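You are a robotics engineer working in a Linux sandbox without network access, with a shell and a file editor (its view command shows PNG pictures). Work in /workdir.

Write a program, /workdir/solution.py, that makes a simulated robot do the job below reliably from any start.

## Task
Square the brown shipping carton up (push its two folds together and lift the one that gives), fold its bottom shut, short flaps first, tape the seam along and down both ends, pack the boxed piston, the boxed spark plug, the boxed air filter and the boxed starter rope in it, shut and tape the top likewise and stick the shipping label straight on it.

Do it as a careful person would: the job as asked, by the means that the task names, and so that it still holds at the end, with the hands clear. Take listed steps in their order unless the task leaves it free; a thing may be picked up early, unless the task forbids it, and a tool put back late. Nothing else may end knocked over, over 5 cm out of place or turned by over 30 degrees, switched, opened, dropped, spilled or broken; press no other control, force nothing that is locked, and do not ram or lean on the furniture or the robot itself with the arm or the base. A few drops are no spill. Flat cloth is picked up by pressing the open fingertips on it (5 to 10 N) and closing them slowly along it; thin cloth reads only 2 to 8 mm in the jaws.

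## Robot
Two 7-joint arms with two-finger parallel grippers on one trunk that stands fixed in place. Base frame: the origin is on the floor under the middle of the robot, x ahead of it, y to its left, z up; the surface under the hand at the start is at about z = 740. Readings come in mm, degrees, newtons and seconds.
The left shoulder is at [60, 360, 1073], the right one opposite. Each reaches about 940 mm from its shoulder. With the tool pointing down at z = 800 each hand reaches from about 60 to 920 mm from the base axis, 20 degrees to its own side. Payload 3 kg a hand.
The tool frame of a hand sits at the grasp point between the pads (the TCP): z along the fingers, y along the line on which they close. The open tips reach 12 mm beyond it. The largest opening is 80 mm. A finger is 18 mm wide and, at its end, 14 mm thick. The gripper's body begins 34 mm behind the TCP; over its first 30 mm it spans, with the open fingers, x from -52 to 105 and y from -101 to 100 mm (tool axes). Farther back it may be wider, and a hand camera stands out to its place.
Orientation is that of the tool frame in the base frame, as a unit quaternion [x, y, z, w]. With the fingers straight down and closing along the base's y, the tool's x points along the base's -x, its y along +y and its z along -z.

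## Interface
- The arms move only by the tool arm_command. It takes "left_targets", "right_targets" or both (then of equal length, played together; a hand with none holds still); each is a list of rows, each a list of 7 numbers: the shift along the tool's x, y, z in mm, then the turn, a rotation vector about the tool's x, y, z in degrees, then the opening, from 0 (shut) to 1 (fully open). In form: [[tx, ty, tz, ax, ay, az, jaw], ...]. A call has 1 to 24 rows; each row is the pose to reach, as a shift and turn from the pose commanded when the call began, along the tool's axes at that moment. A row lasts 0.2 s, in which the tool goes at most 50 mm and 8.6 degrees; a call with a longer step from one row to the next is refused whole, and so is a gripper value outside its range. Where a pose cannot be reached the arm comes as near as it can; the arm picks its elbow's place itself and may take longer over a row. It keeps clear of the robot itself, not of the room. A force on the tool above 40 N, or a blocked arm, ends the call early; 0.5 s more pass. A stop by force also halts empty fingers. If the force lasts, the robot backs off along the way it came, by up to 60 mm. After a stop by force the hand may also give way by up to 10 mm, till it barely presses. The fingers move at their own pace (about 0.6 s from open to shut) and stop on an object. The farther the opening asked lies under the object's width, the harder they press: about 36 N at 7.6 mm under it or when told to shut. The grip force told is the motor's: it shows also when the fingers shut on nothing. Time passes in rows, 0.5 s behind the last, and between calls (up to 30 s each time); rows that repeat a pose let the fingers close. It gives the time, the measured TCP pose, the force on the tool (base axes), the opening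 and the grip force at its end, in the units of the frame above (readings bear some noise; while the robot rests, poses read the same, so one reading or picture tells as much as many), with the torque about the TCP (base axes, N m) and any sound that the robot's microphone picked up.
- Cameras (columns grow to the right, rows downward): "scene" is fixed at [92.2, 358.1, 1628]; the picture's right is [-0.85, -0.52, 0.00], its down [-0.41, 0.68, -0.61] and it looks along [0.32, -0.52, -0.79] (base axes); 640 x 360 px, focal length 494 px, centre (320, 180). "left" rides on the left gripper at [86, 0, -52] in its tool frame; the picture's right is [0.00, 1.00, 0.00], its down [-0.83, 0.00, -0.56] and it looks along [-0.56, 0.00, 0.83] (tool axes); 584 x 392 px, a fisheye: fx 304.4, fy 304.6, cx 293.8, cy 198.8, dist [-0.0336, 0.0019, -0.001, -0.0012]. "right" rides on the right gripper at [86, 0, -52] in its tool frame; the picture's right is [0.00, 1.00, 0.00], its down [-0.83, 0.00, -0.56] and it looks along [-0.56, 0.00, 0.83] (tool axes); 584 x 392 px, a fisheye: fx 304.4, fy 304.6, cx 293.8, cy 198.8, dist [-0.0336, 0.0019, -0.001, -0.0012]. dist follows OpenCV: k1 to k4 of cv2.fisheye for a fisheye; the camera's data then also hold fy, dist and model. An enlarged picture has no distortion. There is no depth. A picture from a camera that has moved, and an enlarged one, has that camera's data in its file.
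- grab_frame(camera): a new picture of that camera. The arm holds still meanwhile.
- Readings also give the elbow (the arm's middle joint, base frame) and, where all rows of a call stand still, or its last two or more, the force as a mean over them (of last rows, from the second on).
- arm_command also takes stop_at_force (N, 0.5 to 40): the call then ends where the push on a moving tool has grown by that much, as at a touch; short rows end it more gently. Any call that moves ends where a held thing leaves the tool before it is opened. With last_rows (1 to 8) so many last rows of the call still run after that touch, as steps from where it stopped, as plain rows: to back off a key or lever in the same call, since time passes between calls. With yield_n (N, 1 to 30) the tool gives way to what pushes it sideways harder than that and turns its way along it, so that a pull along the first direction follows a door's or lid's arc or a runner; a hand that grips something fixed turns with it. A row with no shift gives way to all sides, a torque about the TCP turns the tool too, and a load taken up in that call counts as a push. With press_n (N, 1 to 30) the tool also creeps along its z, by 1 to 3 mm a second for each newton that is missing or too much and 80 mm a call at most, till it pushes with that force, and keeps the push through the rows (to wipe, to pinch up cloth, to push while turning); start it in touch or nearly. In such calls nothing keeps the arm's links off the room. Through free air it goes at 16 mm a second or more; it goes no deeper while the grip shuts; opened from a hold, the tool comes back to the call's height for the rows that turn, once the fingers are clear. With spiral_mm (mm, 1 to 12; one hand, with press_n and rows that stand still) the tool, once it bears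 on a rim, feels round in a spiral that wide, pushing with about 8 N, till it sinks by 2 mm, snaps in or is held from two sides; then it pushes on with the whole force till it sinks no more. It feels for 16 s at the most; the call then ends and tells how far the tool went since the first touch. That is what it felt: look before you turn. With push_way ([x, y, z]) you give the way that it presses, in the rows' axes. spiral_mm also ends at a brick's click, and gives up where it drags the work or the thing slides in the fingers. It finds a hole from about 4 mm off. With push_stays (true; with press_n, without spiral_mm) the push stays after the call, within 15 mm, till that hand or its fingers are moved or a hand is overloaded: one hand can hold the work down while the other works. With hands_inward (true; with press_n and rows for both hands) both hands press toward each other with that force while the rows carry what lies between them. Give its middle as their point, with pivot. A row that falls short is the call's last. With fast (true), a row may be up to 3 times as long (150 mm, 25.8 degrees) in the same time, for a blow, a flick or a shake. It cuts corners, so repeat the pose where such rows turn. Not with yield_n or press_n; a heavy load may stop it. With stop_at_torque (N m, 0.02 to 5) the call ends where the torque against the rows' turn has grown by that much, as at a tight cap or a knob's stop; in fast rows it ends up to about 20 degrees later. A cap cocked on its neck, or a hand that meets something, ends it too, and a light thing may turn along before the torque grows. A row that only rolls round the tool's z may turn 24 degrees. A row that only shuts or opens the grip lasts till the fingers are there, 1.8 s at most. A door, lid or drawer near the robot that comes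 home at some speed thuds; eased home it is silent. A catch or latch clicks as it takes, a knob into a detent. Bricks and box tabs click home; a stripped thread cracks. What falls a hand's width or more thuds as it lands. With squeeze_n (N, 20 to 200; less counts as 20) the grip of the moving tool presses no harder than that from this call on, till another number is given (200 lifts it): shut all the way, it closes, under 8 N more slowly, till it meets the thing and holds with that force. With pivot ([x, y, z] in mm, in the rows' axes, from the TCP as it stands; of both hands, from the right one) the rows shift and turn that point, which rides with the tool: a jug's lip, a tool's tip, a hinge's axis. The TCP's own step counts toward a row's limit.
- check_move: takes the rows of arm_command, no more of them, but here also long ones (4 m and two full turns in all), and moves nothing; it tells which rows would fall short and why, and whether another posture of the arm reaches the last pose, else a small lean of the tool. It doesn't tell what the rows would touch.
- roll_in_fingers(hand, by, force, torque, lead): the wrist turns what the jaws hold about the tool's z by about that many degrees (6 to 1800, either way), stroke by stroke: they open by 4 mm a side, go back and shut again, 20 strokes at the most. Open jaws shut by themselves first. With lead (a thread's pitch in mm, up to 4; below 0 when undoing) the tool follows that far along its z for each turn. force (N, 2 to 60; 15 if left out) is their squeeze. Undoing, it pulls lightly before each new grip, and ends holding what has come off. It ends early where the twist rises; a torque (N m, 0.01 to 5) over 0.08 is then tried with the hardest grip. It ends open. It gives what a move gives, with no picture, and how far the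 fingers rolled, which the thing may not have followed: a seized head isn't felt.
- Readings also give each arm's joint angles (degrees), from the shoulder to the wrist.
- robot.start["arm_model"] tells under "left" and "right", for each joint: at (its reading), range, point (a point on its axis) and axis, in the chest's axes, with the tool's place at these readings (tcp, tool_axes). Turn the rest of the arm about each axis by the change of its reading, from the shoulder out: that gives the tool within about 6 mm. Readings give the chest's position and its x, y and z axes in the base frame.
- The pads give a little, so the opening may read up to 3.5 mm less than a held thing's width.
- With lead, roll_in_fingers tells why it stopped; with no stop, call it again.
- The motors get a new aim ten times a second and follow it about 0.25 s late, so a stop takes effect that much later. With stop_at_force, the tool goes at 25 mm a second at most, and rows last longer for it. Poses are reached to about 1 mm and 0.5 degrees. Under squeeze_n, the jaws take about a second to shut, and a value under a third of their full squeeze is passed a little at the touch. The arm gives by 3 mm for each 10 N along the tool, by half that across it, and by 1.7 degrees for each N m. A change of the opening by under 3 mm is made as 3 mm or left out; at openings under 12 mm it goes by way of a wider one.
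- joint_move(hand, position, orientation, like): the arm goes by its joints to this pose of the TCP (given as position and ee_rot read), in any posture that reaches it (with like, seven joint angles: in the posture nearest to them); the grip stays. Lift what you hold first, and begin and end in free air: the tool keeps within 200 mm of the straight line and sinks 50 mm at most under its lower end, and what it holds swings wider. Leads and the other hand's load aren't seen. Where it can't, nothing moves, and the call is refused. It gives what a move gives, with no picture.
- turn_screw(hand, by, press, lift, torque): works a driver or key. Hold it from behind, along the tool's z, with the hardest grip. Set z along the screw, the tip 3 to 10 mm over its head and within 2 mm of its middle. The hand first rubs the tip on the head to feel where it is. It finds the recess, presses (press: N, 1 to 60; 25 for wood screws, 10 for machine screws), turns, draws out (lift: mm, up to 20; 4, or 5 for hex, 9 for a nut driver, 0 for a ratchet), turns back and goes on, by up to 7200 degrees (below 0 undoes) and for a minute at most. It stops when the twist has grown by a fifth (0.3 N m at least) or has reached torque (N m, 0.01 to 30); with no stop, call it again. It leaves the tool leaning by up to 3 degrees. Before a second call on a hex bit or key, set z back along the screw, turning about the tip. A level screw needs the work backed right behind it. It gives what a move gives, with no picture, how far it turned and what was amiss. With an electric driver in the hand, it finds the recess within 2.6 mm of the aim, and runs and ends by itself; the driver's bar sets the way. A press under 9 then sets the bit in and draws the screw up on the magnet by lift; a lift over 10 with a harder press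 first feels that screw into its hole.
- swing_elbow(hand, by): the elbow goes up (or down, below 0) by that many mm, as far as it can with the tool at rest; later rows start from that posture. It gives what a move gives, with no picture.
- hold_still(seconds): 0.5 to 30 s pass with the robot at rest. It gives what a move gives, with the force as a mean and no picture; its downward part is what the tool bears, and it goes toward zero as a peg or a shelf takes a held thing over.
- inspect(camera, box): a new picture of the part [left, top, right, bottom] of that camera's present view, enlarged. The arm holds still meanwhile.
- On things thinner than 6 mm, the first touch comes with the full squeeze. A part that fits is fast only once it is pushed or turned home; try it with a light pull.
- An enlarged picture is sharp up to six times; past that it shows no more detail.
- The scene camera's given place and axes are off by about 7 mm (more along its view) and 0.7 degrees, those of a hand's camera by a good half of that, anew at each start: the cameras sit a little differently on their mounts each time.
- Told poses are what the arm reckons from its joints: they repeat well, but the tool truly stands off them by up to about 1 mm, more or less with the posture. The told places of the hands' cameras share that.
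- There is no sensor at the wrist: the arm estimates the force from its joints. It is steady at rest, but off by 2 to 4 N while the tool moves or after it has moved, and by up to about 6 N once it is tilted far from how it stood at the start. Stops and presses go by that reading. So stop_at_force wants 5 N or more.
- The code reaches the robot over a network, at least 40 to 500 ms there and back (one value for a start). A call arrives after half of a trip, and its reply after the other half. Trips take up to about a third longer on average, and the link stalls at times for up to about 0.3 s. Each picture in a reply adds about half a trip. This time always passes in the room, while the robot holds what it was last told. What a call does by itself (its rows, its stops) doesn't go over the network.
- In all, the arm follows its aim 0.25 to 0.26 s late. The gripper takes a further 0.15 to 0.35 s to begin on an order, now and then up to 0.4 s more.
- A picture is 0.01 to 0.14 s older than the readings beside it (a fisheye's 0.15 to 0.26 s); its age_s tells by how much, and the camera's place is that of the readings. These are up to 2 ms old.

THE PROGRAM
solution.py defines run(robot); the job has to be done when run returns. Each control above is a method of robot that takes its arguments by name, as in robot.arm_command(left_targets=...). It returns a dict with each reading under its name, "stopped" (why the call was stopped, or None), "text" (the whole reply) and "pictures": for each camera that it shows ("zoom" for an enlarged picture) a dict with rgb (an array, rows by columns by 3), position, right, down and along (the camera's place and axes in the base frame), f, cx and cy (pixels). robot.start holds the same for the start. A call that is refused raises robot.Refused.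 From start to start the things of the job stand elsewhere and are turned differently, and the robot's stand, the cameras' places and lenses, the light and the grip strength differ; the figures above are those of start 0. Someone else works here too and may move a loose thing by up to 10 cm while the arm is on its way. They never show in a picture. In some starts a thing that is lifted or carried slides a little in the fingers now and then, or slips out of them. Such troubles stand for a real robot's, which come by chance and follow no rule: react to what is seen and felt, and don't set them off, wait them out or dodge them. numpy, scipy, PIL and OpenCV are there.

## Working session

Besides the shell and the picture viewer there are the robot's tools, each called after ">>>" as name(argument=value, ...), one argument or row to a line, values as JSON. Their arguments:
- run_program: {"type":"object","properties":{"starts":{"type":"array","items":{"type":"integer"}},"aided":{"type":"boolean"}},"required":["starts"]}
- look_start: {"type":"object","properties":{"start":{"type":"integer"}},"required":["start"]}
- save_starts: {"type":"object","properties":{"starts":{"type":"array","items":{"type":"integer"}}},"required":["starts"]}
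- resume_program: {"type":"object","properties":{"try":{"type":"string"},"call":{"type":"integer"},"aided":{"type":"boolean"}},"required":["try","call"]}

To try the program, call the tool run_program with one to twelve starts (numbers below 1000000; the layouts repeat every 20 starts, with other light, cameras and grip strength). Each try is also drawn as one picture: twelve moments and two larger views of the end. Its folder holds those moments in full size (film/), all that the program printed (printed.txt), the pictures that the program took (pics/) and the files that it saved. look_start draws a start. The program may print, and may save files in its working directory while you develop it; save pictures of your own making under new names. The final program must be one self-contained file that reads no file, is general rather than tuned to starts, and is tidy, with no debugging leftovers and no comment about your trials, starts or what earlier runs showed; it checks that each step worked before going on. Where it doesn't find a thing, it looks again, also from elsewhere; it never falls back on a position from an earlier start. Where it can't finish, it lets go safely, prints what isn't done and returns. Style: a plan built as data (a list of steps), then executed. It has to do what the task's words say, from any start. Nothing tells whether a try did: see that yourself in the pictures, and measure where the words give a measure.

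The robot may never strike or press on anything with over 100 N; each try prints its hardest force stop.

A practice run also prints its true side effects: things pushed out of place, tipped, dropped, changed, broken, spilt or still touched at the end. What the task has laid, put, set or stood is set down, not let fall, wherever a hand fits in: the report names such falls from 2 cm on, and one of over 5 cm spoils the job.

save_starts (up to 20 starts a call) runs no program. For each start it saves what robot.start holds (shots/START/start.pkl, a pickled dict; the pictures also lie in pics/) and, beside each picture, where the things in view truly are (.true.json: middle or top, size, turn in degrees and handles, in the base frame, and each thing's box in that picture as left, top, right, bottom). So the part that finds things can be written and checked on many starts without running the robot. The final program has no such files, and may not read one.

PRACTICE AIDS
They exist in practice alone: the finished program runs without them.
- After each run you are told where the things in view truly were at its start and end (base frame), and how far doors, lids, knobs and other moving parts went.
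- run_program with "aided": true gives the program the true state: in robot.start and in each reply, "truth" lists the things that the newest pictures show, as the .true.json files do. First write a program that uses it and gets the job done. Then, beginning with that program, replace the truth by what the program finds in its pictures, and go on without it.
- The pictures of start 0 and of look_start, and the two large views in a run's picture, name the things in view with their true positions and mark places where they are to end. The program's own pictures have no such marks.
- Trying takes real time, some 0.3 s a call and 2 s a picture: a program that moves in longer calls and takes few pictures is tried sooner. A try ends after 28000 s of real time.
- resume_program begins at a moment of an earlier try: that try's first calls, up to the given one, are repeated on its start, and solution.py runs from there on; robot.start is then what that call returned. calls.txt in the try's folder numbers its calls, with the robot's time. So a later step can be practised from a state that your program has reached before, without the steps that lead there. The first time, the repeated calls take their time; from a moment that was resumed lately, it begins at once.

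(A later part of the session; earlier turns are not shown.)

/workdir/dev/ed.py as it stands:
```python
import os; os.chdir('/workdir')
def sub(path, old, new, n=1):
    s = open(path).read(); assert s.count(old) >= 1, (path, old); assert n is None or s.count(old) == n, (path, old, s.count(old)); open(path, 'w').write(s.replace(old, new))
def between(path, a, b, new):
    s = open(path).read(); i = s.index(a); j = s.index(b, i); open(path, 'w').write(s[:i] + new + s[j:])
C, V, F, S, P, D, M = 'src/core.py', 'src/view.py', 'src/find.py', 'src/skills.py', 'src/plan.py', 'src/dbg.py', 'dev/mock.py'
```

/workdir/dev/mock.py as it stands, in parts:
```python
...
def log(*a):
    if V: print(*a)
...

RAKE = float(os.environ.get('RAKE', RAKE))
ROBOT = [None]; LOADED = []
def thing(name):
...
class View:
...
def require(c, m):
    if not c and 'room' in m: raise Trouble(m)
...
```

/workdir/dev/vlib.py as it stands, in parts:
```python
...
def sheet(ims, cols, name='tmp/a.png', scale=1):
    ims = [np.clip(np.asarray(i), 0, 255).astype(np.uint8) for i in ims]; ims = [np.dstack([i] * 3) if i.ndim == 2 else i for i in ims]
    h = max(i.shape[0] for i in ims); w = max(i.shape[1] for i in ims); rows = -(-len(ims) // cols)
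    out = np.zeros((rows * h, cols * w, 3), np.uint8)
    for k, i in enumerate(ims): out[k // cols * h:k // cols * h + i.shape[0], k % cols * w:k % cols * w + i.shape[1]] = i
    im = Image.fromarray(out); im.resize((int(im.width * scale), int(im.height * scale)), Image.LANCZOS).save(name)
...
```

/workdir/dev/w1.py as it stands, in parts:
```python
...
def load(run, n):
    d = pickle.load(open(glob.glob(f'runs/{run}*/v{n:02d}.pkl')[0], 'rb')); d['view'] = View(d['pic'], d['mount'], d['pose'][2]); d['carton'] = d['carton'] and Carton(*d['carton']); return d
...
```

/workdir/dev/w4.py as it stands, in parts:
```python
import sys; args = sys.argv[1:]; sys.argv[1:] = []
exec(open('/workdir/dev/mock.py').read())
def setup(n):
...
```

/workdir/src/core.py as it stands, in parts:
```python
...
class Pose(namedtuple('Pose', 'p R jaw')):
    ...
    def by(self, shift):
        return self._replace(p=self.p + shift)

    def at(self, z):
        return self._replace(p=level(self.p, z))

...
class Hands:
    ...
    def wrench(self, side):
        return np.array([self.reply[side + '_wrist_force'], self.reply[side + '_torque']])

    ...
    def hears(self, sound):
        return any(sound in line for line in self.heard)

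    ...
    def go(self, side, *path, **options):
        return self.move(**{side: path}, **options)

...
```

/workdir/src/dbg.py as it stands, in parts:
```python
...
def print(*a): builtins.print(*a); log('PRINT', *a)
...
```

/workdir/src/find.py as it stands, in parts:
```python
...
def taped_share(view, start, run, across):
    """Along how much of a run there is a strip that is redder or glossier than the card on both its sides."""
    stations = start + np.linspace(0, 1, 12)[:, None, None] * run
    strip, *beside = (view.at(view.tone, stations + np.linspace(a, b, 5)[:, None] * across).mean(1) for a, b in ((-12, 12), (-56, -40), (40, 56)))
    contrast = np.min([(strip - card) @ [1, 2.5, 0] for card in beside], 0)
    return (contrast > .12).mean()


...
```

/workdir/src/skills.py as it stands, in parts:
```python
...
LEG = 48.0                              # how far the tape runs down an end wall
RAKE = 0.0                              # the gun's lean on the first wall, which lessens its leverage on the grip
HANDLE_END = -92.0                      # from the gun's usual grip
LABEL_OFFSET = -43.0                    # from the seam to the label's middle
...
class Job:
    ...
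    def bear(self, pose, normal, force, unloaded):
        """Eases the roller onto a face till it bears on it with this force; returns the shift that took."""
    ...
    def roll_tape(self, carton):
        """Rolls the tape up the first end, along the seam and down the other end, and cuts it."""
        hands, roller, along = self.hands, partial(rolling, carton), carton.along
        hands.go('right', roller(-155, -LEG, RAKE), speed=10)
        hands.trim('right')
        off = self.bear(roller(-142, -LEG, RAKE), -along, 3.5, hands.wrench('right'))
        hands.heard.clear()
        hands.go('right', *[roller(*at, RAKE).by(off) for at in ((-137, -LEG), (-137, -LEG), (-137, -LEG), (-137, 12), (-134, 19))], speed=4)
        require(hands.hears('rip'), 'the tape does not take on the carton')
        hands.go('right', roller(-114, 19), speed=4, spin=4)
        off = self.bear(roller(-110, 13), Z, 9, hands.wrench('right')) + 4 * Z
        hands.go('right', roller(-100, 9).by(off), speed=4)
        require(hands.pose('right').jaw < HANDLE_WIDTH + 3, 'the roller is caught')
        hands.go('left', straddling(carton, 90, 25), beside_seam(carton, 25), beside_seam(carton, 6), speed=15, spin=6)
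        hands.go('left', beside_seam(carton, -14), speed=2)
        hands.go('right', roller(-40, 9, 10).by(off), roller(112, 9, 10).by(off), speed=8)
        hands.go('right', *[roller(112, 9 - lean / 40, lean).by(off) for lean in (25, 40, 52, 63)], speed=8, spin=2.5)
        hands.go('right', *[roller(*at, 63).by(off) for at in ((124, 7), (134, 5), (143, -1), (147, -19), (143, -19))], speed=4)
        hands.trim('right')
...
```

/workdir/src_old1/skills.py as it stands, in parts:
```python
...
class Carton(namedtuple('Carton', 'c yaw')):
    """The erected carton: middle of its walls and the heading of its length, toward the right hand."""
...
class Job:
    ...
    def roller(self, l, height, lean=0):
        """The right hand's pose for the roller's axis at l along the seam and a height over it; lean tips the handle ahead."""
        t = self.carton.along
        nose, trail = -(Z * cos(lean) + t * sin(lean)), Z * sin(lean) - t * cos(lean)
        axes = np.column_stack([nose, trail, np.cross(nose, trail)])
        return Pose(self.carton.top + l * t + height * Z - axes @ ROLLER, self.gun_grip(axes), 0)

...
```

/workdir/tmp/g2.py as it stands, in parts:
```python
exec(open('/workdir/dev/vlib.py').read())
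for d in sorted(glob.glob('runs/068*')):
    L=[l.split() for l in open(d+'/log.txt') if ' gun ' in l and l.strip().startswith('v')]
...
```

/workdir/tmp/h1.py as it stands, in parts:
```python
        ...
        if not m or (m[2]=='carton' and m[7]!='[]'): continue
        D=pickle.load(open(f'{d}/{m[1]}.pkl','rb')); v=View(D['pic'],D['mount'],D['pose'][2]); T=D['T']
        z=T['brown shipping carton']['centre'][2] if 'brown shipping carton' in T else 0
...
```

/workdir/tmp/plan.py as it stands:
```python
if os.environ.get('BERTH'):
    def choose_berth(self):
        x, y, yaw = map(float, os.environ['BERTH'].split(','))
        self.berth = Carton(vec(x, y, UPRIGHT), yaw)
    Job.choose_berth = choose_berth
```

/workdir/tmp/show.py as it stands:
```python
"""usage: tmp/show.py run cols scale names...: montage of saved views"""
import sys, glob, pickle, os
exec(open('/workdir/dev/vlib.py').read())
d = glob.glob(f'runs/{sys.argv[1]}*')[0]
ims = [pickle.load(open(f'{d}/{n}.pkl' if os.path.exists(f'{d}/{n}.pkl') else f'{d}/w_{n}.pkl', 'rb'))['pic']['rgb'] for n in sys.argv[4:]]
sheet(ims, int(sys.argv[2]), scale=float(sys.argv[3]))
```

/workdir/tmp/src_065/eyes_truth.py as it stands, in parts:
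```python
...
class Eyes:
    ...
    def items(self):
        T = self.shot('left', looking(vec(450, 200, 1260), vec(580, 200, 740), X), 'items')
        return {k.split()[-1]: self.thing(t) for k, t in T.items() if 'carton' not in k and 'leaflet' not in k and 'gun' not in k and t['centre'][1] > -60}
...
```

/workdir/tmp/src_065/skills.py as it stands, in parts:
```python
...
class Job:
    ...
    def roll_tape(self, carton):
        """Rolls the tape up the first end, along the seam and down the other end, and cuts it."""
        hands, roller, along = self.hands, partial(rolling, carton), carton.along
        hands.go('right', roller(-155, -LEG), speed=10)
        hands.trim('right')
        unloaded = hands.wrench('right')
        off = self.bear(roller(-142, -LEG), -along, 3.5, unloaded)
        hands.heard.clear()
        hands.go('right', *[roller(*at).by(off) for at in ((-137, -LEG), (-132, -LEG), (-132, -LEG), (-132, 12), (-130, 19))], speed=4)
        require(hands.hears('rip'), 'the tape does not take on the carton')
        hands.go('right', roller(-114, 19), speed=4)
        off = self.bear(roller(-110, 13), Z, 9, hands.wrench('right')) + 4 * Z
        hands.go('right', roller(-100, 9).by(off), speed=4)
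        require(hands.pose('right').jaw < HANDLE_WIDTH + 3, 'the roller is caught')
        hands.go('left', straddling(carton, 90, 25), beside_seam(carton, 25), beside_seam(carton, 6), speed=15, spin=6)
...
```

>>> resume_program(
  try="068_start403",
  call=137,
)

```text
start 403: the program ran to its end; ended at 524 s after 77 calls; force stops 0; side effects: parcel back bottom is still touched; parcel front bottom is still touched; parcel gun is still touched; picture: runs/074_start403/film.png
truly, at the start (base frame, mm): brown shipping carton middle [505.0, -54.0, 742.0], turned -82.0 degrees; boxed piston middle [410.0, 161.0, 768.0], turned -121.0 degrees; brown shipping carton inside top [461.0, -61.0, 828.0], turned -82.0 degrees; boxed spark plug middle [431.0, 283.0, 753.0], turned 68.0 degrees; boxed air filter middle [534.0, 198.0, 757.0], turned -176.0 degrees; boxed starter rope middle [553.0, 120.0, 755.0], turned 91.0 degrees; shipping label middle [633.0, 238.0, 815.0], turned -87.0 degrees; brown shipping carton back wall middle [530.0, -223.0, 752.0], turned to 178.0 degrees (shut 90.0, open 0.0); brown shipping carton back top flap middle [623.0, -209.0, 752.0], turned to 0.0 degrees (shut 90.0, open 0.0); brown shipping carton back bottom flap middle [437.0, -236.0, 752.0], turned to 0.0 degrees (shut 90.0, open 0.0); label feeder middle [659.0, 240.0, 777.0], turned -87.0 degrees; brown shipping carton left wall middle [500.0, -20.0, 749.0], turned to 2.0 degrees (shut 90.0, open 0.0); brown shipping carton front top flap middle [598.0, -41.0, 742.0], turned to 0.0 degrees (shut 90.0, open 0.0); brown shipping carton front bottom flap middle [413.0, -68.0, 742.0], turned to 0.0 degrees (shut 90.0, open 0.0); brown shipping carton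 left top flap middle [589.0, -7.0, 749.0], turned to 0.0 degrees (shut 90.0, open 0.0); brown shipping carton left bottom flap middle [411.0, -33.0, 749.0], turned to 0.0 degrees (shut 90.0, open 0.0)
truly, at the end (base frame, mm): brown shipping carton middle [410.0, -158.0, 876.0], turned -114.0 degrees; boxed piston middle [410.0, 161.0, 768.0], turned -121.0 degrees; brown shipping carton inside top [490.0, -193.0, 921.0], turned -114.0 degrees; boxed spark plug middle [431.0, 283.0, 753.0], turned 68.0 degrees; boxed air filter middle [534.0, 198.0, 757.0], turned -176.0 degrees; boxed starter rope middle [553.0, 120.0, 755.0], turned 91.0 degrees; shipping label middle [633.0, 238.0, 815.0], turned -87.0 degrees; brown shipping carton right bottom flap middle [458.0, -268.0, 923.0], turned to 90.1 degrees (shut 90.0, open 0.0); brown shipping carton back bottom flap middle [527.0, -216.0, 927.0], turned to 90.3 degrees (shut 90.0, open 0.0); brown shipping carton front bottom flap middle [450.0, -175.0, 927.0], turned to 90.3 degrees (shut 90.0, open 0.0); red tape gun middle [578.0, -1.0, 1036.0], turned -30.0 degrees; brown shipping carton back wall middle [567.0, -234.0, 876.0], turned to 92.2 degrees (shut 90.0, open 0.0); brown shipping carton left bottom flap middle [519.0, -123.0, 923.0], turned to 90.0 degrees (shut 90.0, open 0.0); brown shipping carton front top flap middle [411.0, -158.0, 783.0], turned to 0.8 degrees (shut 90.0, open 0.0); brown shipping carton left wall middle [538.0, -84.0, 876.0], turned to 87.8 degrees (shut 90.0, open 0.0); brown shipping carton left top flap middle [538.0, -84.0, 787.0], turned to -0.0 degrees (shut 90.0, open 0.0)
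truly, parts that move: brown shipping carton back wall turns from 90 (shut) to 0 (open) degrees: 178 at the start, 92.1 to 178 on the way, 92.2 at the end; brown shipping carton back top flap turns from 90 (shut) to 0 (open) degrees: 0 at the start, 0 to 1.3 on the way, 1.1 at the end; brown shipping carton back bottom flap turns from 90 (shut) to 0 (open) degrees: 0 at the start, 0 to 90.3 on the way, 90.3 at the end; brown shipping carton left wall turns from 90 (shut) to 0 (open) degrees: 2 at the start, 2 to 87.9 on the way, 87.8 at the end; brown shipping carton front top flap turns from 90 (shut) to 0 (open) degrees: 0 at the start, 0 to 1.2 on the way, 0.8 at the end; brown shipping carton front bottom flap turns from 90 (shut) to 0 (open) degrees: 0 at the start, 0 to 90.3 on the way, 90.3 at the end; brown shipping carton left top flap turns from 90 (shut) to 0 (open) degrees: 0 at the start, 0 to 0 on the way, -0 at the end; brown shipping carton left bottom flap turns from 90 (shut) to 0 (open) degrees: 0 at the start, 0 to 90 on the way, 90 at the end
```

```bash
cd /workdir; grep -E ' AT |PRINT|STOP|out of' runs/074*/log.txt | cut -c1-200
```

```text
   AT [(-142, -48), (-132, -48)] 5 off 6.6 jaw 22.5 ['heard: rip, rip', 'heard: rip'] 78.0
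   AT [(-146, -48), (-132, -48)] 5 off 6.6 jaw 22.7 ['heard: rip, rip', 'heard: rip'] 79.0
   AT [(-142, -48), (-132, -48)] 5 off 6.6 jaw 22.5 ['heard: rip', 'heard: rip'] 79.0
   AT [(-146, -48), (-130, -48)] 8 off 6.6 jaw 22.7 ['heard: rip, rip, rip'] 92.0
   AT [(-146, -48), (-130, -48)] 4 off 6.6 jaw 22.7 ['heard: rip', 'heard: rip'] 67.0
   AT [(-146, -48), (-130, -41)] 5 off 6.6 jaw 22.7 [] 66.0
   AT [(-142, -48), (-132, -48)] 2.5 off 6.6 jaw 22.5 [] 77.0
   AT [(-146, -48), (-132, -48)] 5 off 6.6 jaw 22.5 [] 78.0
   AT [(-146, -48), (-130, -48)] 16 off 6.6 jaw 22.7 [] 76.0
   AT [(-146, -48), (-130, -41)] 8 off 6.6 jaw 22.7 [] 73.0
   AT [(-146, -48), (-130, -48)] 4 off 6.6 jaw 22.5 [] 75.0
   AT [(-142, -48), (-132, -48)] 5 off 6.6 jaw 22.5 [] 74.0
```

```bash
cd /workdir; python - <<'E'
exec(open('/workdir/dev/ed.py').read())
sub(S, "RAKE = 0.0                              # the gun's lean on the first wall, which lessens its leverage on the grip\n", "") if "RAKE = 0.0                              #" in open(S).read() else None
import re
s=open(S).read(); s=re.sub(r"RAKE = .*\n", "", s); s=s.replace(", RAKE)", ")"); open(S,'w').write(s)
between(S, "        off = self.bear(roller(-142, -LEG), -along", "        off = self.bear(roller(-110, 13)", '''        off = self.bear(roller(-142, -LEG), -along, 3, hands.wrench('right'))
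        hands.heard.clear()
        presses = [(depth, height) for height in np.linspace(-LEG, -5, 5) for depth in (-143, -131)]
        hands.go('right', *[roller(*at).by(off) for at in (*presses, (-131, 12), (-129, 19))], speed=6)
        require(hands.hears('rip'), 'the tape does not take on the carton')
        hands.go('right', roller(-114, 19), speed=4)
''')
sub(S, '''        """Rolls the tape up the first end, along the seam and down the other end, and cuts it."""''', '''        """Rolls the tape up the first end, along the seam and down the other end, and cuts it.

        On the first end the long gun prises the grip open, which bears short presses better than a steady push.
        """''')
M='/workdir/dev/mock.py'
sub(M, "RAKE = float(os.environ.get('RAKE', RAKE))\n", "")
E
grep -n RAKE src/*.py; sed -n '/def roll_tape/,/def tape/p' src/skills.py | head -18; cat > tmp/t1.py <<'E'
exec(open('/workdir/dev/vlib.py').read())
import re
ims=[]
for d in sorted(glob.glob('runs/068*')):
    L=open(d+'/log.txt').read().split('\n'); carton=None
    for l in L:
        m=re.match(r'\s+(v\d+) taped (\S+)',l)
        if not m: continue
        D=pickle.load(open(f'{d}/{m[1]}.pkl','rb')); v=View(D['pic'],D['mount']); c=Carton(*D['carton'])
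        if v.p[2]>1250: continue
        k=1 if (v.p-c.c)@c.along>0 else -1; end=c.top+k*123.5*c.along
        st=end-10*Z+np.linspace(0,1,12)[:,None,None]*-28*Z
        strip,*beside=(v.at(v.tone,st+np.linspace(a,b,5)[:,None]*c.across).mean(1) for a,b in ((-12,12),(-56,-40),(40,56)))
        print(d[-3:],m[1],k,m[2],*[(100*(strip-b).mean(0)).round() for b in beside],(100*strip.mean(0)).round())
        P=end+np.arange(-90,90.)[None,:,None]*c.across*k-np.arange(-10,80.)[:,None,None]*Z
        im=v.at(v.picture['rgb'],P); cv2.putText(im,f'{d[-3:]} {m[1]} {m[2]}',(2,86),0,.4,(255,255,255)); ims.append(im)
sheet(ims,8)
E
python tmp/t1.py
```

```text
    def roll_tape(self, carton):
        """Rolls the tape up the first end, along the seam and down the other end, and cuts it.

        On the first end the long gun prises the grip open, which bears short presses better than a steady push.
        """
        hands, roller, along = self.hands, partial(rolling, carton), carton.along
        hands.go('right', roller(-155, -LEG), speed=10)
        hands.trim('right')
        off = self.bear(roller(-142, -LEG), -along, 3, hands.wrench('right'))
        hands.heard.clear()
        presses = [(depth, height) for height in np.linspace(-LEG, -5, 5) for depth in (-143, -131)]
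        hands.go('right', *[roller(*at).by(off) for at in (*presses, (-131, 12), (-129, 19))], speed=6)
        require(hands.hears('rip'), 'the tape does not take on the carton')
        hands.go('right', roller(-114, 19), speed=4)
        off = self.bear(roller(-110, 13), Z, 9, hands.wrench('right')) + 4 * Z
        hands.go('right', roller(-100, 9).by(off), speed=4)
        require(hands.pose('right').jaw < HANDLE_WIDTH + 3, 'the roller is caught')
        hands.go('left', straddling(carton, 90, 25), beside_seam(carton, 25), beside_seam(carton, 6), speed=15, spin=6)
403 v21 1 1.0 [-34.  21. -50.] [-23.  20. -48.] [-76.  32. -56.]
403 v22 -1 0.0 [-0.  1. -0.] [-1. -0.  0.] [-84.  17. -19.]
403 v27 1 1.0 [-33.  21. -49.] [-23.  19. -48.] [-76.  32. -56.]
403 v28 -1 1.0 [-15.  17. -33.] [-14.  16. -31.] [-99.  33. -50.]
403 v52 1 1.0 [-26.  20. -46.] [-20.  18. -43.] [-71.  31. -52.]
403 v53 -1 0.0 [ 2. -0.  1.] [ 1.  0. -0.] [-86.  18. -20.]
403 v58 1 1.0 [-22.  20. -46.] [-19.  18. -44.] [-71.  31. -53.]
403 v59 -1 0.0 [ 2. -1.  0.] [ 0.  1. -0.] [-86.  18. -21.]
403 v64 1 1.0 [-20.  19. -44.] [-20.  19. -42.] [-73.  31. -52.]
403 v65 -1 0.0 [ 3. -1. -0.] [-0.  0. -1.] [-84.  17. -20.]
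405 v21 1 1.0 [-23.  19. -46.] [-23.  19. -46.] [-72.  31. -53.]
405 v22 -1 1.0 [-16.  16. -30.] [-10.  15. -28.] [-99.  33. -49.]
405 v47 1 1.0 [-20.  19. -45.] [-22.  19. -45.] [-71.  31. -53.]
405 v48 -1 1.0 [-12.  14. -28.] [-10.  15. -29.] [-103.   32.  -50.]
406 v23 1 0.0 [-41.  20. -45.] [-17.  18. -43.] [-86.  31. -53.]
406 v28 1 0.0 [-40.  20. -45.] [-17.  19. -44.] [-86.  31. -54.]
406 v33 1 0.0 [-40.  20. -46.] [-16.  19. -44.] [-85.  31. -54.]
413 v20 1 1.0 [-36.  21. -51.] [-27.  20. -50.] [-77.  31. -56.]
413 v21 -1 1.0 [ -9.  15. -25.] [-11.  15. -26.] [-100.   34.  -48.]
413 v57 1 1.0 [-30.  20. -47.] [-26.  19. -44.] [-77.  30. -52.]
413 v58 -1 1.0 [ -8.  14. -23.] [-10.  14. -25.] [-101.   33.  -46.]
418 v21 1 0.92 [-26.  20. -49.] [-28.  20. -49.] [-93.  30. -56.]
418 v22 -1 1.0 [-13.  16. -26.] [ -9.  15. -24.] [-98.  34. -45.]
419 v21 1 1.0 [-38.  21. -51.] [-27.  20. -50.] [-69.  31. -57.]
419 v22 -1 0.0 [ 3.  0. -1.] [ 1. -0. -1.] [-86.  18. -22.]
419 v27 1 1.0 [-38.  21. -50.] [-27.  20. -50.] [-69.  31. -56.]
419 v28 -1 0.0 [ 1.  0. -1.] [-0.  0. -0.] [-88.  18. -21.]
419 v33 1 1.0 [-38.  21. -51.] [-27.  20. -50.] [-69.  31. -57.]
419 v34 -1 1.0 [ -9.  15. -28.] [ -9.  15. -27.] [-98.  34. -48.]
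419 v62 1 1.0 [-32.  20. -47.] [-28.  20. -46.] [-69.  31. -53.]
419 v63 -1 1.0 [-10.  15. -25.] [-11.  15. -26.] [-104.   33.  -48.]
```

View /workdir/tmp/a.png

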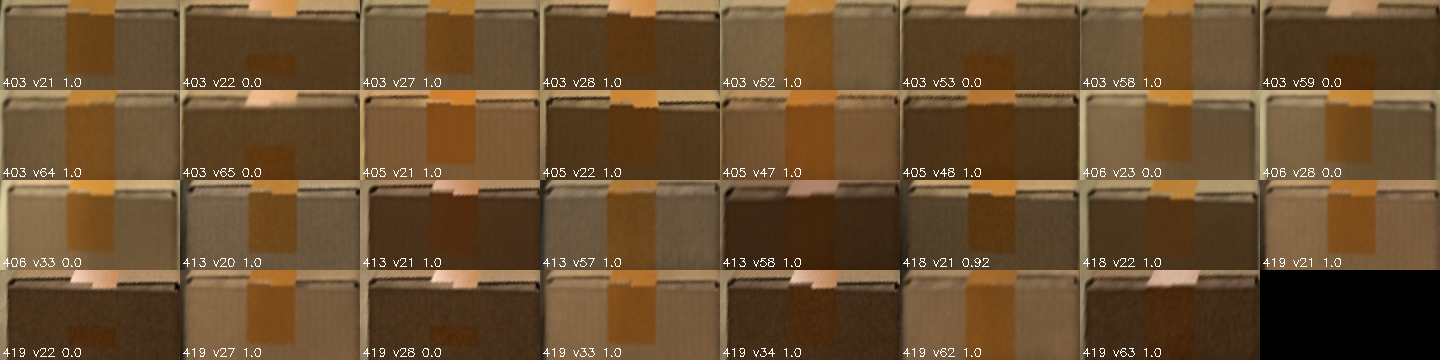

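```bash
cd /workdir; python - <<'E'
exec(open('/workdir/dev/ed.py').read())
sub(F, "a strip that is redder or glossier than the card", "a strip that is glossier or of a deeper amber than the card")
sub(F, "np.min([(strip - card) @ [1, 2.5, 0] for card in beside], 0)", "np.min([np.maximum((strip - card) @ [1, 2.5, 0], (card - strip)[:, 2]) for card in beside], 0)")
E
src/mk 068_start403 7 -l 9
```

```text
resume 068_start403 137
ok 1763 lines
```

>>> resume_program(
  try="068_start403",
  call=137,
  aided=true,
)

```text
start 403: the program ran to its end; ended at 551 s after 101 calls; force stops 0; side effects: none; picture: runs/075_start403/film.png
truly, at the start (base frame, mm): brown shipping carton middle [505.0, -54.0, 742.0], turned -82.0 degrees; boxed piston middle [410.0, 161.0, 768.0], turned -121.0 degrees; brown shipping carton inside top [461.0, -61.0, 828.0], turned -82.0 degrees; boxed spark plug middle [431.0, 283.0, 753.0], turned 68.0 degrees; boxed air filter middle [534.0, 198.0, 757.0], turned -176.0 degrees; boxed starter rope middle [553.0, 120.0, 755.0], turned 91.0 degrees; shipping label middle [633.0, 238.0, 815.0], turned -87.0 degrees; brown shipping carton back wall middle [530.0, -223.0, 752.0], turned to 178.0 degrees (shut 90.0, open 0.0); brown shipping carton back top flap middle [623.0, -209.0, 752.0], turned to 0.0 degrees (shut 90.0, open 0.0); brown shipping carton back bottom flap middle [437.0, -236.0, 752.0], turned to 0.0 degrees (shut 90.0, open 0.0); label feeder middle [659.0, 240.0, 777.0], turned -87.0 degrees; brown shipping carton left wall middle [500.0, -20.0, 749.0], turned to 2.0 degrees (shut 90.0, open 0.0); brown shipping carton front top flap middle [598.0, -41.0, 742.0], turned to 0.0 degrees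 (shut 90.0, open 0.0); brown shipping carton front bottom flap middle [413.0, -68.0, 742.0], turned to 0.0 degrees (shut 90.0, open 0.0); brown shipping carton left top flap middle [589.0, -7.0, 749.0], turned to 0.0 degrees (shut 90.0, open 0.0); brown shipping carton left bottom flap middle [411.0, -33.0, 749.0], turned to 0.0 degrees (shut 90.0, open 0.0)
truly, at the end (base frame, mm): brown shipping carton middle [572.0, -240.0, 792.0], turned -120.0 degrees; boxed piston middle [410.0, 161.0, 768.0], turned -121.0 degrees; brown shipping carton inside top [497.0, -196.0, 748.0], turned -120.0 degrees; boxed spark plug middle [431.0, 283.0, 753.0], turned 68.0 degrees; boxed air filter middle [534.0, 198.0, 757.0], turned -176.0 degrees; boxed starter rope middle [553.0, 120.0, 755.0], turned 91.0 degrees; shipping label middle [633.0, 238.0, 815.0], turned -87.0 degrees; brown shipping carton front top flap middle [572.0, -240.0, 886.0], turned to 0.9 degrees (shut 90.0, open 0.0); brown shipping carton back top flap middle [420.0, -158.0, 886.0], turned to 1.2 degrees (shut 90.0, open 0.0); brown shipping carton left top flap middle [557.0, -94.0, 882.0], turned to -0.0 degrees (shut 90.0, open 0.0); brown shipping carton right top flap middle [434.0, -304.0, 882.0], turned to 0.0 degrees (shut 90.0, open 0.0); label feeder middle [659.0, 240.0, 777.0], turned -87.0 degrees; brown shipping carton back wall middle [419.0, -158.0, 792.0], turned to 92.2 degrees (shut 90.0, open 0.0); brown shipping carton left wall middle [557.0, -93.0, 792.0], turned to 87.8 degrees (shut 90.0, open 0.0); brown shipping carton right wall middle [434.0, -304.0, 792.0], turned to 87.8 degrees (shut 90.0, open 0.0)
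truly, parts that move: brown shipping carton back wall turns from 90 (shut) to 0 (open) degrees: 178 at the start, 92.1 to 178 on the way, 92.2 at the end; brown shipping carton back top flap turns from 90 (shut) to 0 (open) degrees: 0 at the start, 0 to 1.7 on the way, 1.2 at the end; brown shipping carton back bottom flap turns from 90 (shut) to 0 (open) degrees: 0 at the start, 0 to 90.3 on the way, 90 at the end; brown shipping carton left wall turns from 90 (shut) to 0 (open) degrees: 2 at the start, 2 to 87.9 on the way, 87.8 at the end; brown shipping carton front top flap turns from 90 (shut) to 0 (open) degrees: 0 at the start, 0 to 1.3 on the way, 0.9 at the end; brown shipping carton front bottom flap turns from 90 (shut) to 0 (open) degrees: 0 at the start, 0 to 90.3 on the way, 90.2 at the end; brown shipping carton left top flap turns from 90 (shut) to 0 (open) degrees: 0 at the start, 0 to 0 on the way, -0 at the end; brown shipping carton left bottom flap turns from 90 (shut) to 0 (open) degrees: 0 at the start, 0 to 90 on the way, 89.9 at the end
done
```

```bash
cd /workdir; grep -E 'heard|taped|PRINT|STOP|transport|==' runs/075*/log.txt | sed -E 's/\| q.*//' | cut -c1-170; cat > tmp/legs.py <<'E'
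"""usage: tmp/legs.py RUN: rectified tape views"""
exec(open('/workdir/dev/vlib.py').read())
import re
ims=[]
for d in sorted(glob.glob(f'runs/{sys.argv[1]}*')):
    for l in open(d+'/log.txt'):
        m=re.match(r'\s+(v\d+) taped (\S+)',l)
        if not m: continue
        D=pickle.load(open(f'{d}/{m[1]}.pkl','rb')); v=View(D['pic'],D['mount']); c=Carton(*D['carton'])
        k=1 if (v.p-c.c)@c.along>0 else -1; end=c.top+k*123.5*c.along
        P=end+np.arange(-90,90.)[None,:,None]*c.across*k-np.arange(-10,90.)[:,None,None]*Z
        if v.p[2]>1250: P=c.top+np.arange(-135,135,1.5)[None,:,None]*c.along-np.arange(-75,75,1.5)[:,None,None]*c.across
        im=np.clip(v.at(v.picture['rgb'],P)*(1 if v.p[2]>1250 else 1.5),0,255).astype(np.uint8); cv2.putText(im,f'{d[-3:]} {m[1]} {m[2]}',(2,96),0,.4,(255,255,255)); ims.append(im)
sheet(ims,6,scale=float(sys.argv[2]) if sys.argv[2:] else 1)
E
python tmp/legs.py 075 1.5
```

```text
== 7 tape the bottom [0s] #0 real 0
   > #31 heard: rip, rip, rip
   > #34 heard: rip
   > #35 heard: rip
   > #38 heard: rip, rip, rip, rip
   > #39 heard: rip, rip
   > #43 heard: rip
   > #47 heard: rip
   > #58 heard: snap
   v04 taped 1.0
   v05 taped 1.0
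   v06 taped 1.0
== 8 have the tape gun back in its place [495s] #80 real 248
== 9 turn the carton upright [495s] #80 real 248
  . #88 transport+6 | l z859 d[-0.8  0.3 -0.8] F[ 0.7  0.1 -1.5] w36.3 | r z860 d[ 0.3  0.3 -0.4] F[-3.7 -0.9  1.4] w36.3 
  . #89 transport+8 | l z860 d[ 2.9  6.4 -0.5] F[ 4.7 14.8 -1.4] w36.8 | r z859 d[-0.8 -4.4 -0.7] F[ -8.5 -13.8   2.3] w36.8 
  . #92 transport+11 | l z835 d[ 3.8  6.2 -0.8] F[ 5.9 11.  -1.6] w36.5 | r z835 d[-2.  -3.6 -0.3] F[-10.2 -12.2   1.1] w36.5 
  . #93 transport+16 | l z826 d[3.7 6.5 1.9] F[ 6.6 10.6  2.6] w36.3 | r z826 d[-2.3 -3.6  1.3] F[ -9.7 -11.7   5.7] w36.3 
  . #94 transport+17 | l z824 d[-1.5  0.3 -0.7] F[ 1.5  1.1 -1.4] w36.3 | r z825 d[0.4 0.1 0.1] F[-3.9 -1.3  0.8] w36.3 
== end [550s] real 309
```

View /workdir/tmp/a.png

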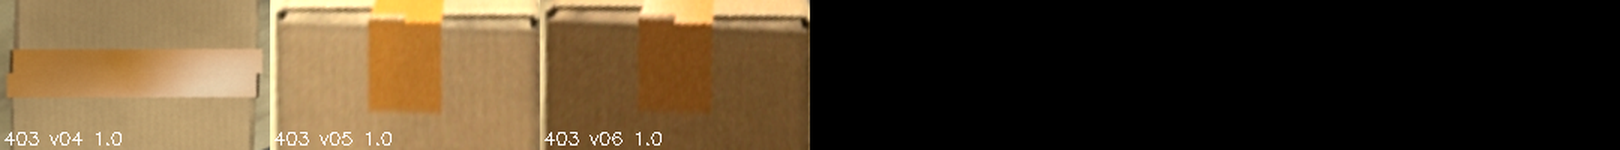

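```bash
cd /workdir; awk '/== 1 /,/== 2 /' runs/068_start406/log.txt | cut -c1-235 | grep -B7 -A3 -E 'would meet|PRINT' | head -30; echo; grep -B4 -A1 -E 'left the tool' runs/068_start413/log.txt | grep -v PRINT | sed -E 's/\| q.*//' | cut -c1-150; echo;  grep -B3 -A2 -E 'REFUSED' runs/068_start419/log.txt | grep -v PRINT | cut -c1-200
```

```text
== 1 square the carton up [45s] #26 real 73
  . #27 ready+25 | qr [8,14,12,78,8,114,22]
   v09 tube .32,1.00/.22,.93/.21,.74 [ 559.9 -153.8] 349.9  skew -88 [] |  1s
  . #31 ready+25 | qr [-2,2,18,108,-1,71,-153]
  . #32 ready+25 | ql [20,2,31,108,-1,71,42]
   > #33 left hand out of reach, approached as far as the arm can: row 3 (row 3: the arm would meet the other arm; short by 16.0 mm and 0.0 degrees)
  . #33 approach+5 | l z1053 d[0. 0. 0.] F[1.  1.6 0.5] w36.5 | r z1037 d[0. 0. 0.] F[-0.4  0.2  0.1] w36.2 | ql [-19,29,79,110,-31,68,62] | qr [-1,10,18,111,-4,59,-151]
   @ ['square_up', 'make_room', 'approach', 'both', 'move', 'move']
PRINT Trying to square the carton up: out of reach.
  . #34 back_off+4 | l z1063 d[ 0.2  0.5 -0.1] F[ 0.6  0.  -0.9] w56.5 | r z1037 d[0.1 0.  0. ] F[-0.2  0.3  0.2] w36.2 | ql [-23,26,84,113,-28,67,62]
  . #35 back_off+5 | l z1083 d[0.1 0.3 0. ] F[ 0.4 -0.7  1. ] w56.5 | r z1037 d[ 0.1 -0.1  0. ] F[-0.1  0.3  0.3] w36.2 | ql [-24,25,86,111,-27,70,61]
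  . #36 withdraw+1 | r z1037 d[0. 0. 0.] F[-0.3  0.3 -0.1] w36.2 | ql [-28,24,91,106,-25,75,60]
--
  . #39 withdraw+1 | qr [-2,2,18,108,0,71,-153]
   jm left [-20. -37.  24. 142.  15.  73.  -5.]
  . #41 ready+25 | ql [-20,-37,24,142,15,73,-5]
  . #43 ready+25 | qr [-36,-28,11,138,6,70,-28]
  . #44 ready+25 | qr [-14,16,38,79,3,114,26]
   v10 tube .32,1.00/.23,.93/.21,.74 [ 559.8 -153.9] 350.1  skew -88 [] |  2s
   @ ['check_square', 'require']
PRINT Trying to square the carton up: the carton does not stay square.
  . #47 ready+25 | qr [-37,-28,12,137,6,70,-29]
  . #48 ready+25 | qr [-17,17,43,78,1,114,28]
   v11 tube .33,1.00/.22,.93/.20,.74 [ 560.2 -153.7] 350.3  skew -88 [] |  2s

  . #228 grasp+7 | l z824 d[-0.3 -0.  -0.7] F[-1.  -0.7  1.5] w73.6 
  . #229 grasp+8 | l z789 d[-0.4 -0.1 -0.9] F[-2.   0.5  2.3] w73.6 
  . #230 grasp+10 | l z789 d[-0.4 -0.1 -0.8] F[-1.9  0.5  1.9] w51.8 g29 T[  4. -17.   5.] 
  . #231 grasp+12 | l z824 d[-0.   0.1 -0.7] F[-0.7 -0.2 -3.2] w51.8 g29 T[ 5.  5. -1.] 
   STOP #232 stopped in row 6 (left hand): the held thing left the tool; the commanded pose is now the measured one
  . #232 grasp+14 | l z942 d[0. 0. 0.] F[1.7 1.3 1.8] w0.0 g12 T[-16.  36.   0.] 
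   @ ['pack', 'grasp', 'go', 'move', 'move']
  . #233 feel_for_loss+3 | l z942 d[ 0.  -0.1  0. ] F[1.3 0.4 1.7] w0.0 g23 T[-8. 24.  3.] 
--
  . #339 grasp+7 | l z807 d[-0.1 -1.2 -0.3] F[-0.2 -1.   1.6] w76.0 
  . #340 grasp+8 | l z772 d[-0.2 -0.9 -0.3] F[ 0.1 -0.2  1.7] w76.0 
  . #341 grasp+10 | l z772 d[-0.4 -1.  -0.1] F[ 1.  -0.3  1. ] w56.5 g29 T[24. 20. -3.] 
  . #342 grasp+12 | l z807 d[ 0.  -0.7 -0.3] F[-1.6 -1.5 -0.7] w56.5 g29 T[26.  2.  2.] 
   STOP #343 stopped in row 3 (left hand): the held thing left the tool; the commanded pose is now the measured one
  . #343 grasp+14 | l z863 d[0. 0. 0.] F[ 1.3 -0.8 -1.4] w41.0 g0 T[  6.  16. -10.] 
   @ ['pack', 'grasp', 'go', 'move', 'move']
  . #344 feel_for_loss+3 | l z863 d[-0.1 -0.1  0. ] F[ 0.9 -0.7 -1.2] w0.0 g21 T[ 7. 16. -8.] 

  . #473 grasp+10 | l z769 d[0.4 0.2 0.3] F[-1.1 -1.   1.2] w53.4 g21 T[18. -8.  8.] | ql [59,40,-46,133,60,32,-108]
  . #474 grasp+12 | l z805 d[0.6 0.1 0.9] F[-1.4 -2.5  0. ] w53.4 g22 T[16. -7. -3.] | ql [63,35,-52,135,54,34,-103]
  . #475 grasp+14 | l z1131 d[0.5 0.  1.2] F[-0.4 -0.1  0.9] w53.4 g21 T[ 4.  4. -5.] | ql [112,32,-118,122,28,76,-89]
   REFUSED joint_move it found no way there; nothing moved
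   REFUSED joint_move it found no way there; nothing moved
   @ ['pack', 'ready']
--
  . #705 lay_label+11 | l z836 d[-2.1  1.   2. ] F[-6.1  2.1  9.3] w0.4 g21 T[-20.  22.  41.] | ql [20,27,3,125,-131,37,-129]
  . #706 lay_label+12 | l z869 d[ 0.2  1.1 -0.5] F[ 0.2 -1.2  0.1] w0.4 g20 T[-11.  19.  44.] | ql [20,21,3,129,-129,35,-132]
  . #707 lay_label+13 | l z1034 d[ 0.5  1.5 -0.2] F[-0.2  0.2  2.8] w0.4 g21 T[-16.  35.  23.] | ql [20,-2,1,135,-106,25,-160]
   REFUSED joint_move it found no way there; nothing moved
   jm left [ 11. -33.  -1. 142.  -1.  71.  10.]
   jm left [ 40.  17.   2. 114.  80.  47. -42.]
```

```bash
cd /workdir; B=2 V=1 python3 dev/mock.py 6 | cut -c1-200; grep -E 'tube|MOVED' runs/068_start406/log.txt | head -8 | cut -c1-200; python - <<'E'
import json,glob
for s in range(20):
    for f in glob.glob(f'/workdir/shots/{s}/pics/*.true.json'):
        d=json.load(open(f)); d=d['things'] if isinstance(d,dict) else d
        t=[x for x in d if x['name']=='brown shipping carton']
        if t: print(s,t[0]['centre'][:2],t[0]['yaw'],end='; '); break
E
```

```text
    jm left [ 24.   3.   1. 120. -24.  84. -37.]
    jm left [  2. -33.   6. 142.   4.  71.   6.]
finthi[l10 r36 a212 f248 l:label219 j2]
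    jm left [ 64.   2. -36. 108.   1.  71. -66.]
    jm left [  2. -33.   6. 142.   4.  71.   6.]
squup[l17 r9 a26 f2 l:feeder14 j2]
6 e330 t132 c46 cpu14
   v08 tube .32,1.00/.19,.78/.19,.76 [ 559.6 -154.1] 350.2  skew -88 [] |  2s
   v09 tube .32,1.00/.22,.93/.21,.74 [ 559.9 -153.8] 349.9  skew -88 [] |  1s
   v10 tube .32,1.00/.23,.93/.21,.74 [ 559.8 -153.9] 350.1  skew -88 [] |  2s
   v11 tube .33,1.00/.22,.93/.20,.74 [ 560.2 -153.7] 350.3  skew -88 [] |  2s
   MOVED boxed piston [421.  69. 768.] [433.0, 90.0, 768.0] -15.0 0
   v12 tube .30,1.00/.19,.93/.14,.75 [ 556.  -169.9] 266.4  skew -88 [] |  2s
   v13 tube .09,.89/.29,.66/.40,.91 [ 559.1 -234.6] 266.5  skew -12 [] | lw=79 rw=79 1s
   MOVED red tape gun [ 544. -506.  769.] [544.0, -507.0, 1270.0] 2.0 0
0 [420.0, -132.0] -89.0; 1 [370.0, -94.0] -80.0; 2 [400.0, -113.0] -81.0; 3 [505.0, -54.0] -82.0; 4 [589.0, -122.0] -97.0; 5 [390.0, -67.0] -90.0; 6 [477.0, -141.0] -10.0; 7 [630.0, -45.0] -90.0; 8 [483.0, -115.0] -98.0; 9 [602.0, -99.0] -119.0; 10 [494.0, -84.0] -102.0; 11 [543.0, 16.0] -73.0; 12 [526.0, -108.0] -63.0; 13 [580.0, -95.0] -90.0; 14 [669.0, -99.0] -94.0; 15 [558.0, -82.0] -103.0; 16 [429.0, -137.0] -95.0; 17 [485.0, -92.0] -84.0; 18 [547.0, -132.0] -78.0; 19 [625.0, -93.0] -107.0; 
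```

```bash
cd /workdir; python tmp/show.py 068_start406 3 0.8 v03 v09 v12 v13 v14 v15
```

```text
(no output)
```

View /workdir/tmp/a.png

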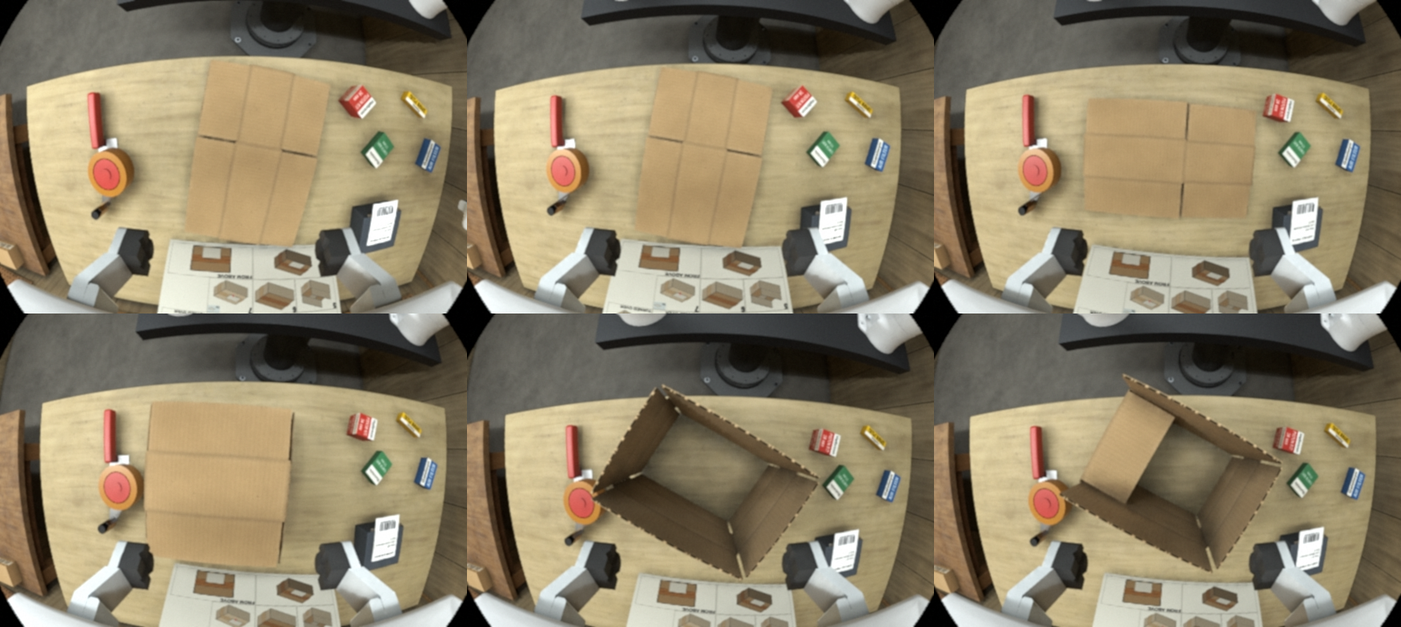

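```bash
cd /workdir; python - <<'E'
import re,glob,collections
C=collections.defaultdict(list)
for d in sorted(glob.glob('runs/06[58]*')):
    step=''
    for l in open(d+'/log.txt'):
        if l.startswith('=='): step=l.split()[1]
        for m in re.finditer(r'q([lr]) \[([-\d,]+)\]',l):
            q=list(map(int,m[2].split(',')))
            if max(abs(q[0]),abs(q[2]))>80: C[(d[-3:],step,m[1])].append((q[0],q[1],q[2]))
for k,v in C.items(): print(k,len(v),max(v,key=lambda q:abs(q[2])+abs(q[0])))
E
grep -c REFUSED runs/06[58]*/log.txt; grep -B14 -m1 REFUSED runs/068_start419/log.txt | cut -c1-60,100-220 | head -8
```

```text
('402', '1', 'r') 6 (127, -33, -135)
('402', '7', 'r') 15 (-144, 57, 130)
('403', '1', 'r') 12 (-110, 58, 130)
('403', '7', 'r') 60 (-132, 50, 137)
('403', '7', 'l') 3 (86, 22, -30)
('403', '14', 'r') 10 (-111, 49, 132)
('403', '15', 'r') 2 (-63, 27, 96)
('403', '18', 'r') 84 (-133, 49, 137)
('403', '18', 'l') 9 (93, 2, -37)
('405', '1', 'r') 17 (-102, 66, 127)
('405', '1', 'l') 9 (-96, -35, 143)
('405', '7', 'r') 30 (-143, 50, 142)
('405', '7', 'l') 3 (85, 20, -26)
('405', '11', 'l') 5 (-86, -30, 135)
('405', '14', 'r') 12 (-112, 51, 133)
('405', '15', 'r') 3 (-75, 16, 107)
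('405', '16', 'r') 8 (-91, 46, 135)
('405', '17', 'r') 8 (-92, 39, 124)
('405', '18', 'r') 29 (-124, 63, 136)
('405', '18', 'l') 3 (94, 2, -35)
('406', '1', 'l') 3 (-28, 24, 91)
('406', '7', 'r') 83 (-135, 50, 133)
('412', '7', 'r') 15 (-117, 54, 125)
('413', '7', 'r') 29 (-115, 56, 125)
('413', '10', 'l') 12 (122, 35, -120)
('413', '14', 'r') 10 (-109, 45, 130)
('413', '15', 'r') 1 (-53, 28, 88)
('413', '18', 'r') 28 (-114, 57, 125)
('413', '18', 'l') 1 (92, 2, -38)
('418', '1', 'r') 14 (-120, 54, 125)
('418', '7', 'r') 26 (-117, 57, 121)
('418', '10', 'l') 6 (-57, 12, 96)
('419', '7', 'r') 97 (-114, 57, 125)
('419', '12', 'l') 7 (115, 30, -120)
('419', '13', 'l') 7 (-104, -42, 143)
('419', '14', 'r') 10 (-109, 45, 130)
('419', '15', 'r') 1 (-54, 26, 87)
('419', '18', 'r') 31 (-113, 56, 123)
('419', '18', 'l') 2 (90, 2, -35)
runs/065_start7/log.txt:0
runs/068_start402/log.txt:0
runs/068_start403/log.txt:0
runs/068_start405/log.txt:0
runs/068_start406/log.txt:0
runs/068_start412/log.txt:0
runs/068_start413/log.txt:0
runs/068_start418/log.txt:0
runs/068_start419/log.txt:3
== 12 pack the air filter [963s] #461 real 1098
  . #462 ready+25 | qr [-3,-29,-18,138,-9,71,-16]
  . #463 ready+25 | ql [0,6,5,98,2,103,6]
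   v43 box air filter .61,.90 [547.3 307.7] -71.3 err [ 0.3 
   v43 box starter rope .54,.80 [579.3 135.2] -83.3 err [0.3
   jm left [ 111.   33. -118.  123.   30.   76.  -90.]
  . #467 ready+25 | ql [111,33,-118,122,30,76,-90]
  . #468 grasp+3 | l z838 d[-0.5 -0.2 -0.6] F[-2.  -1.  -0.4
```

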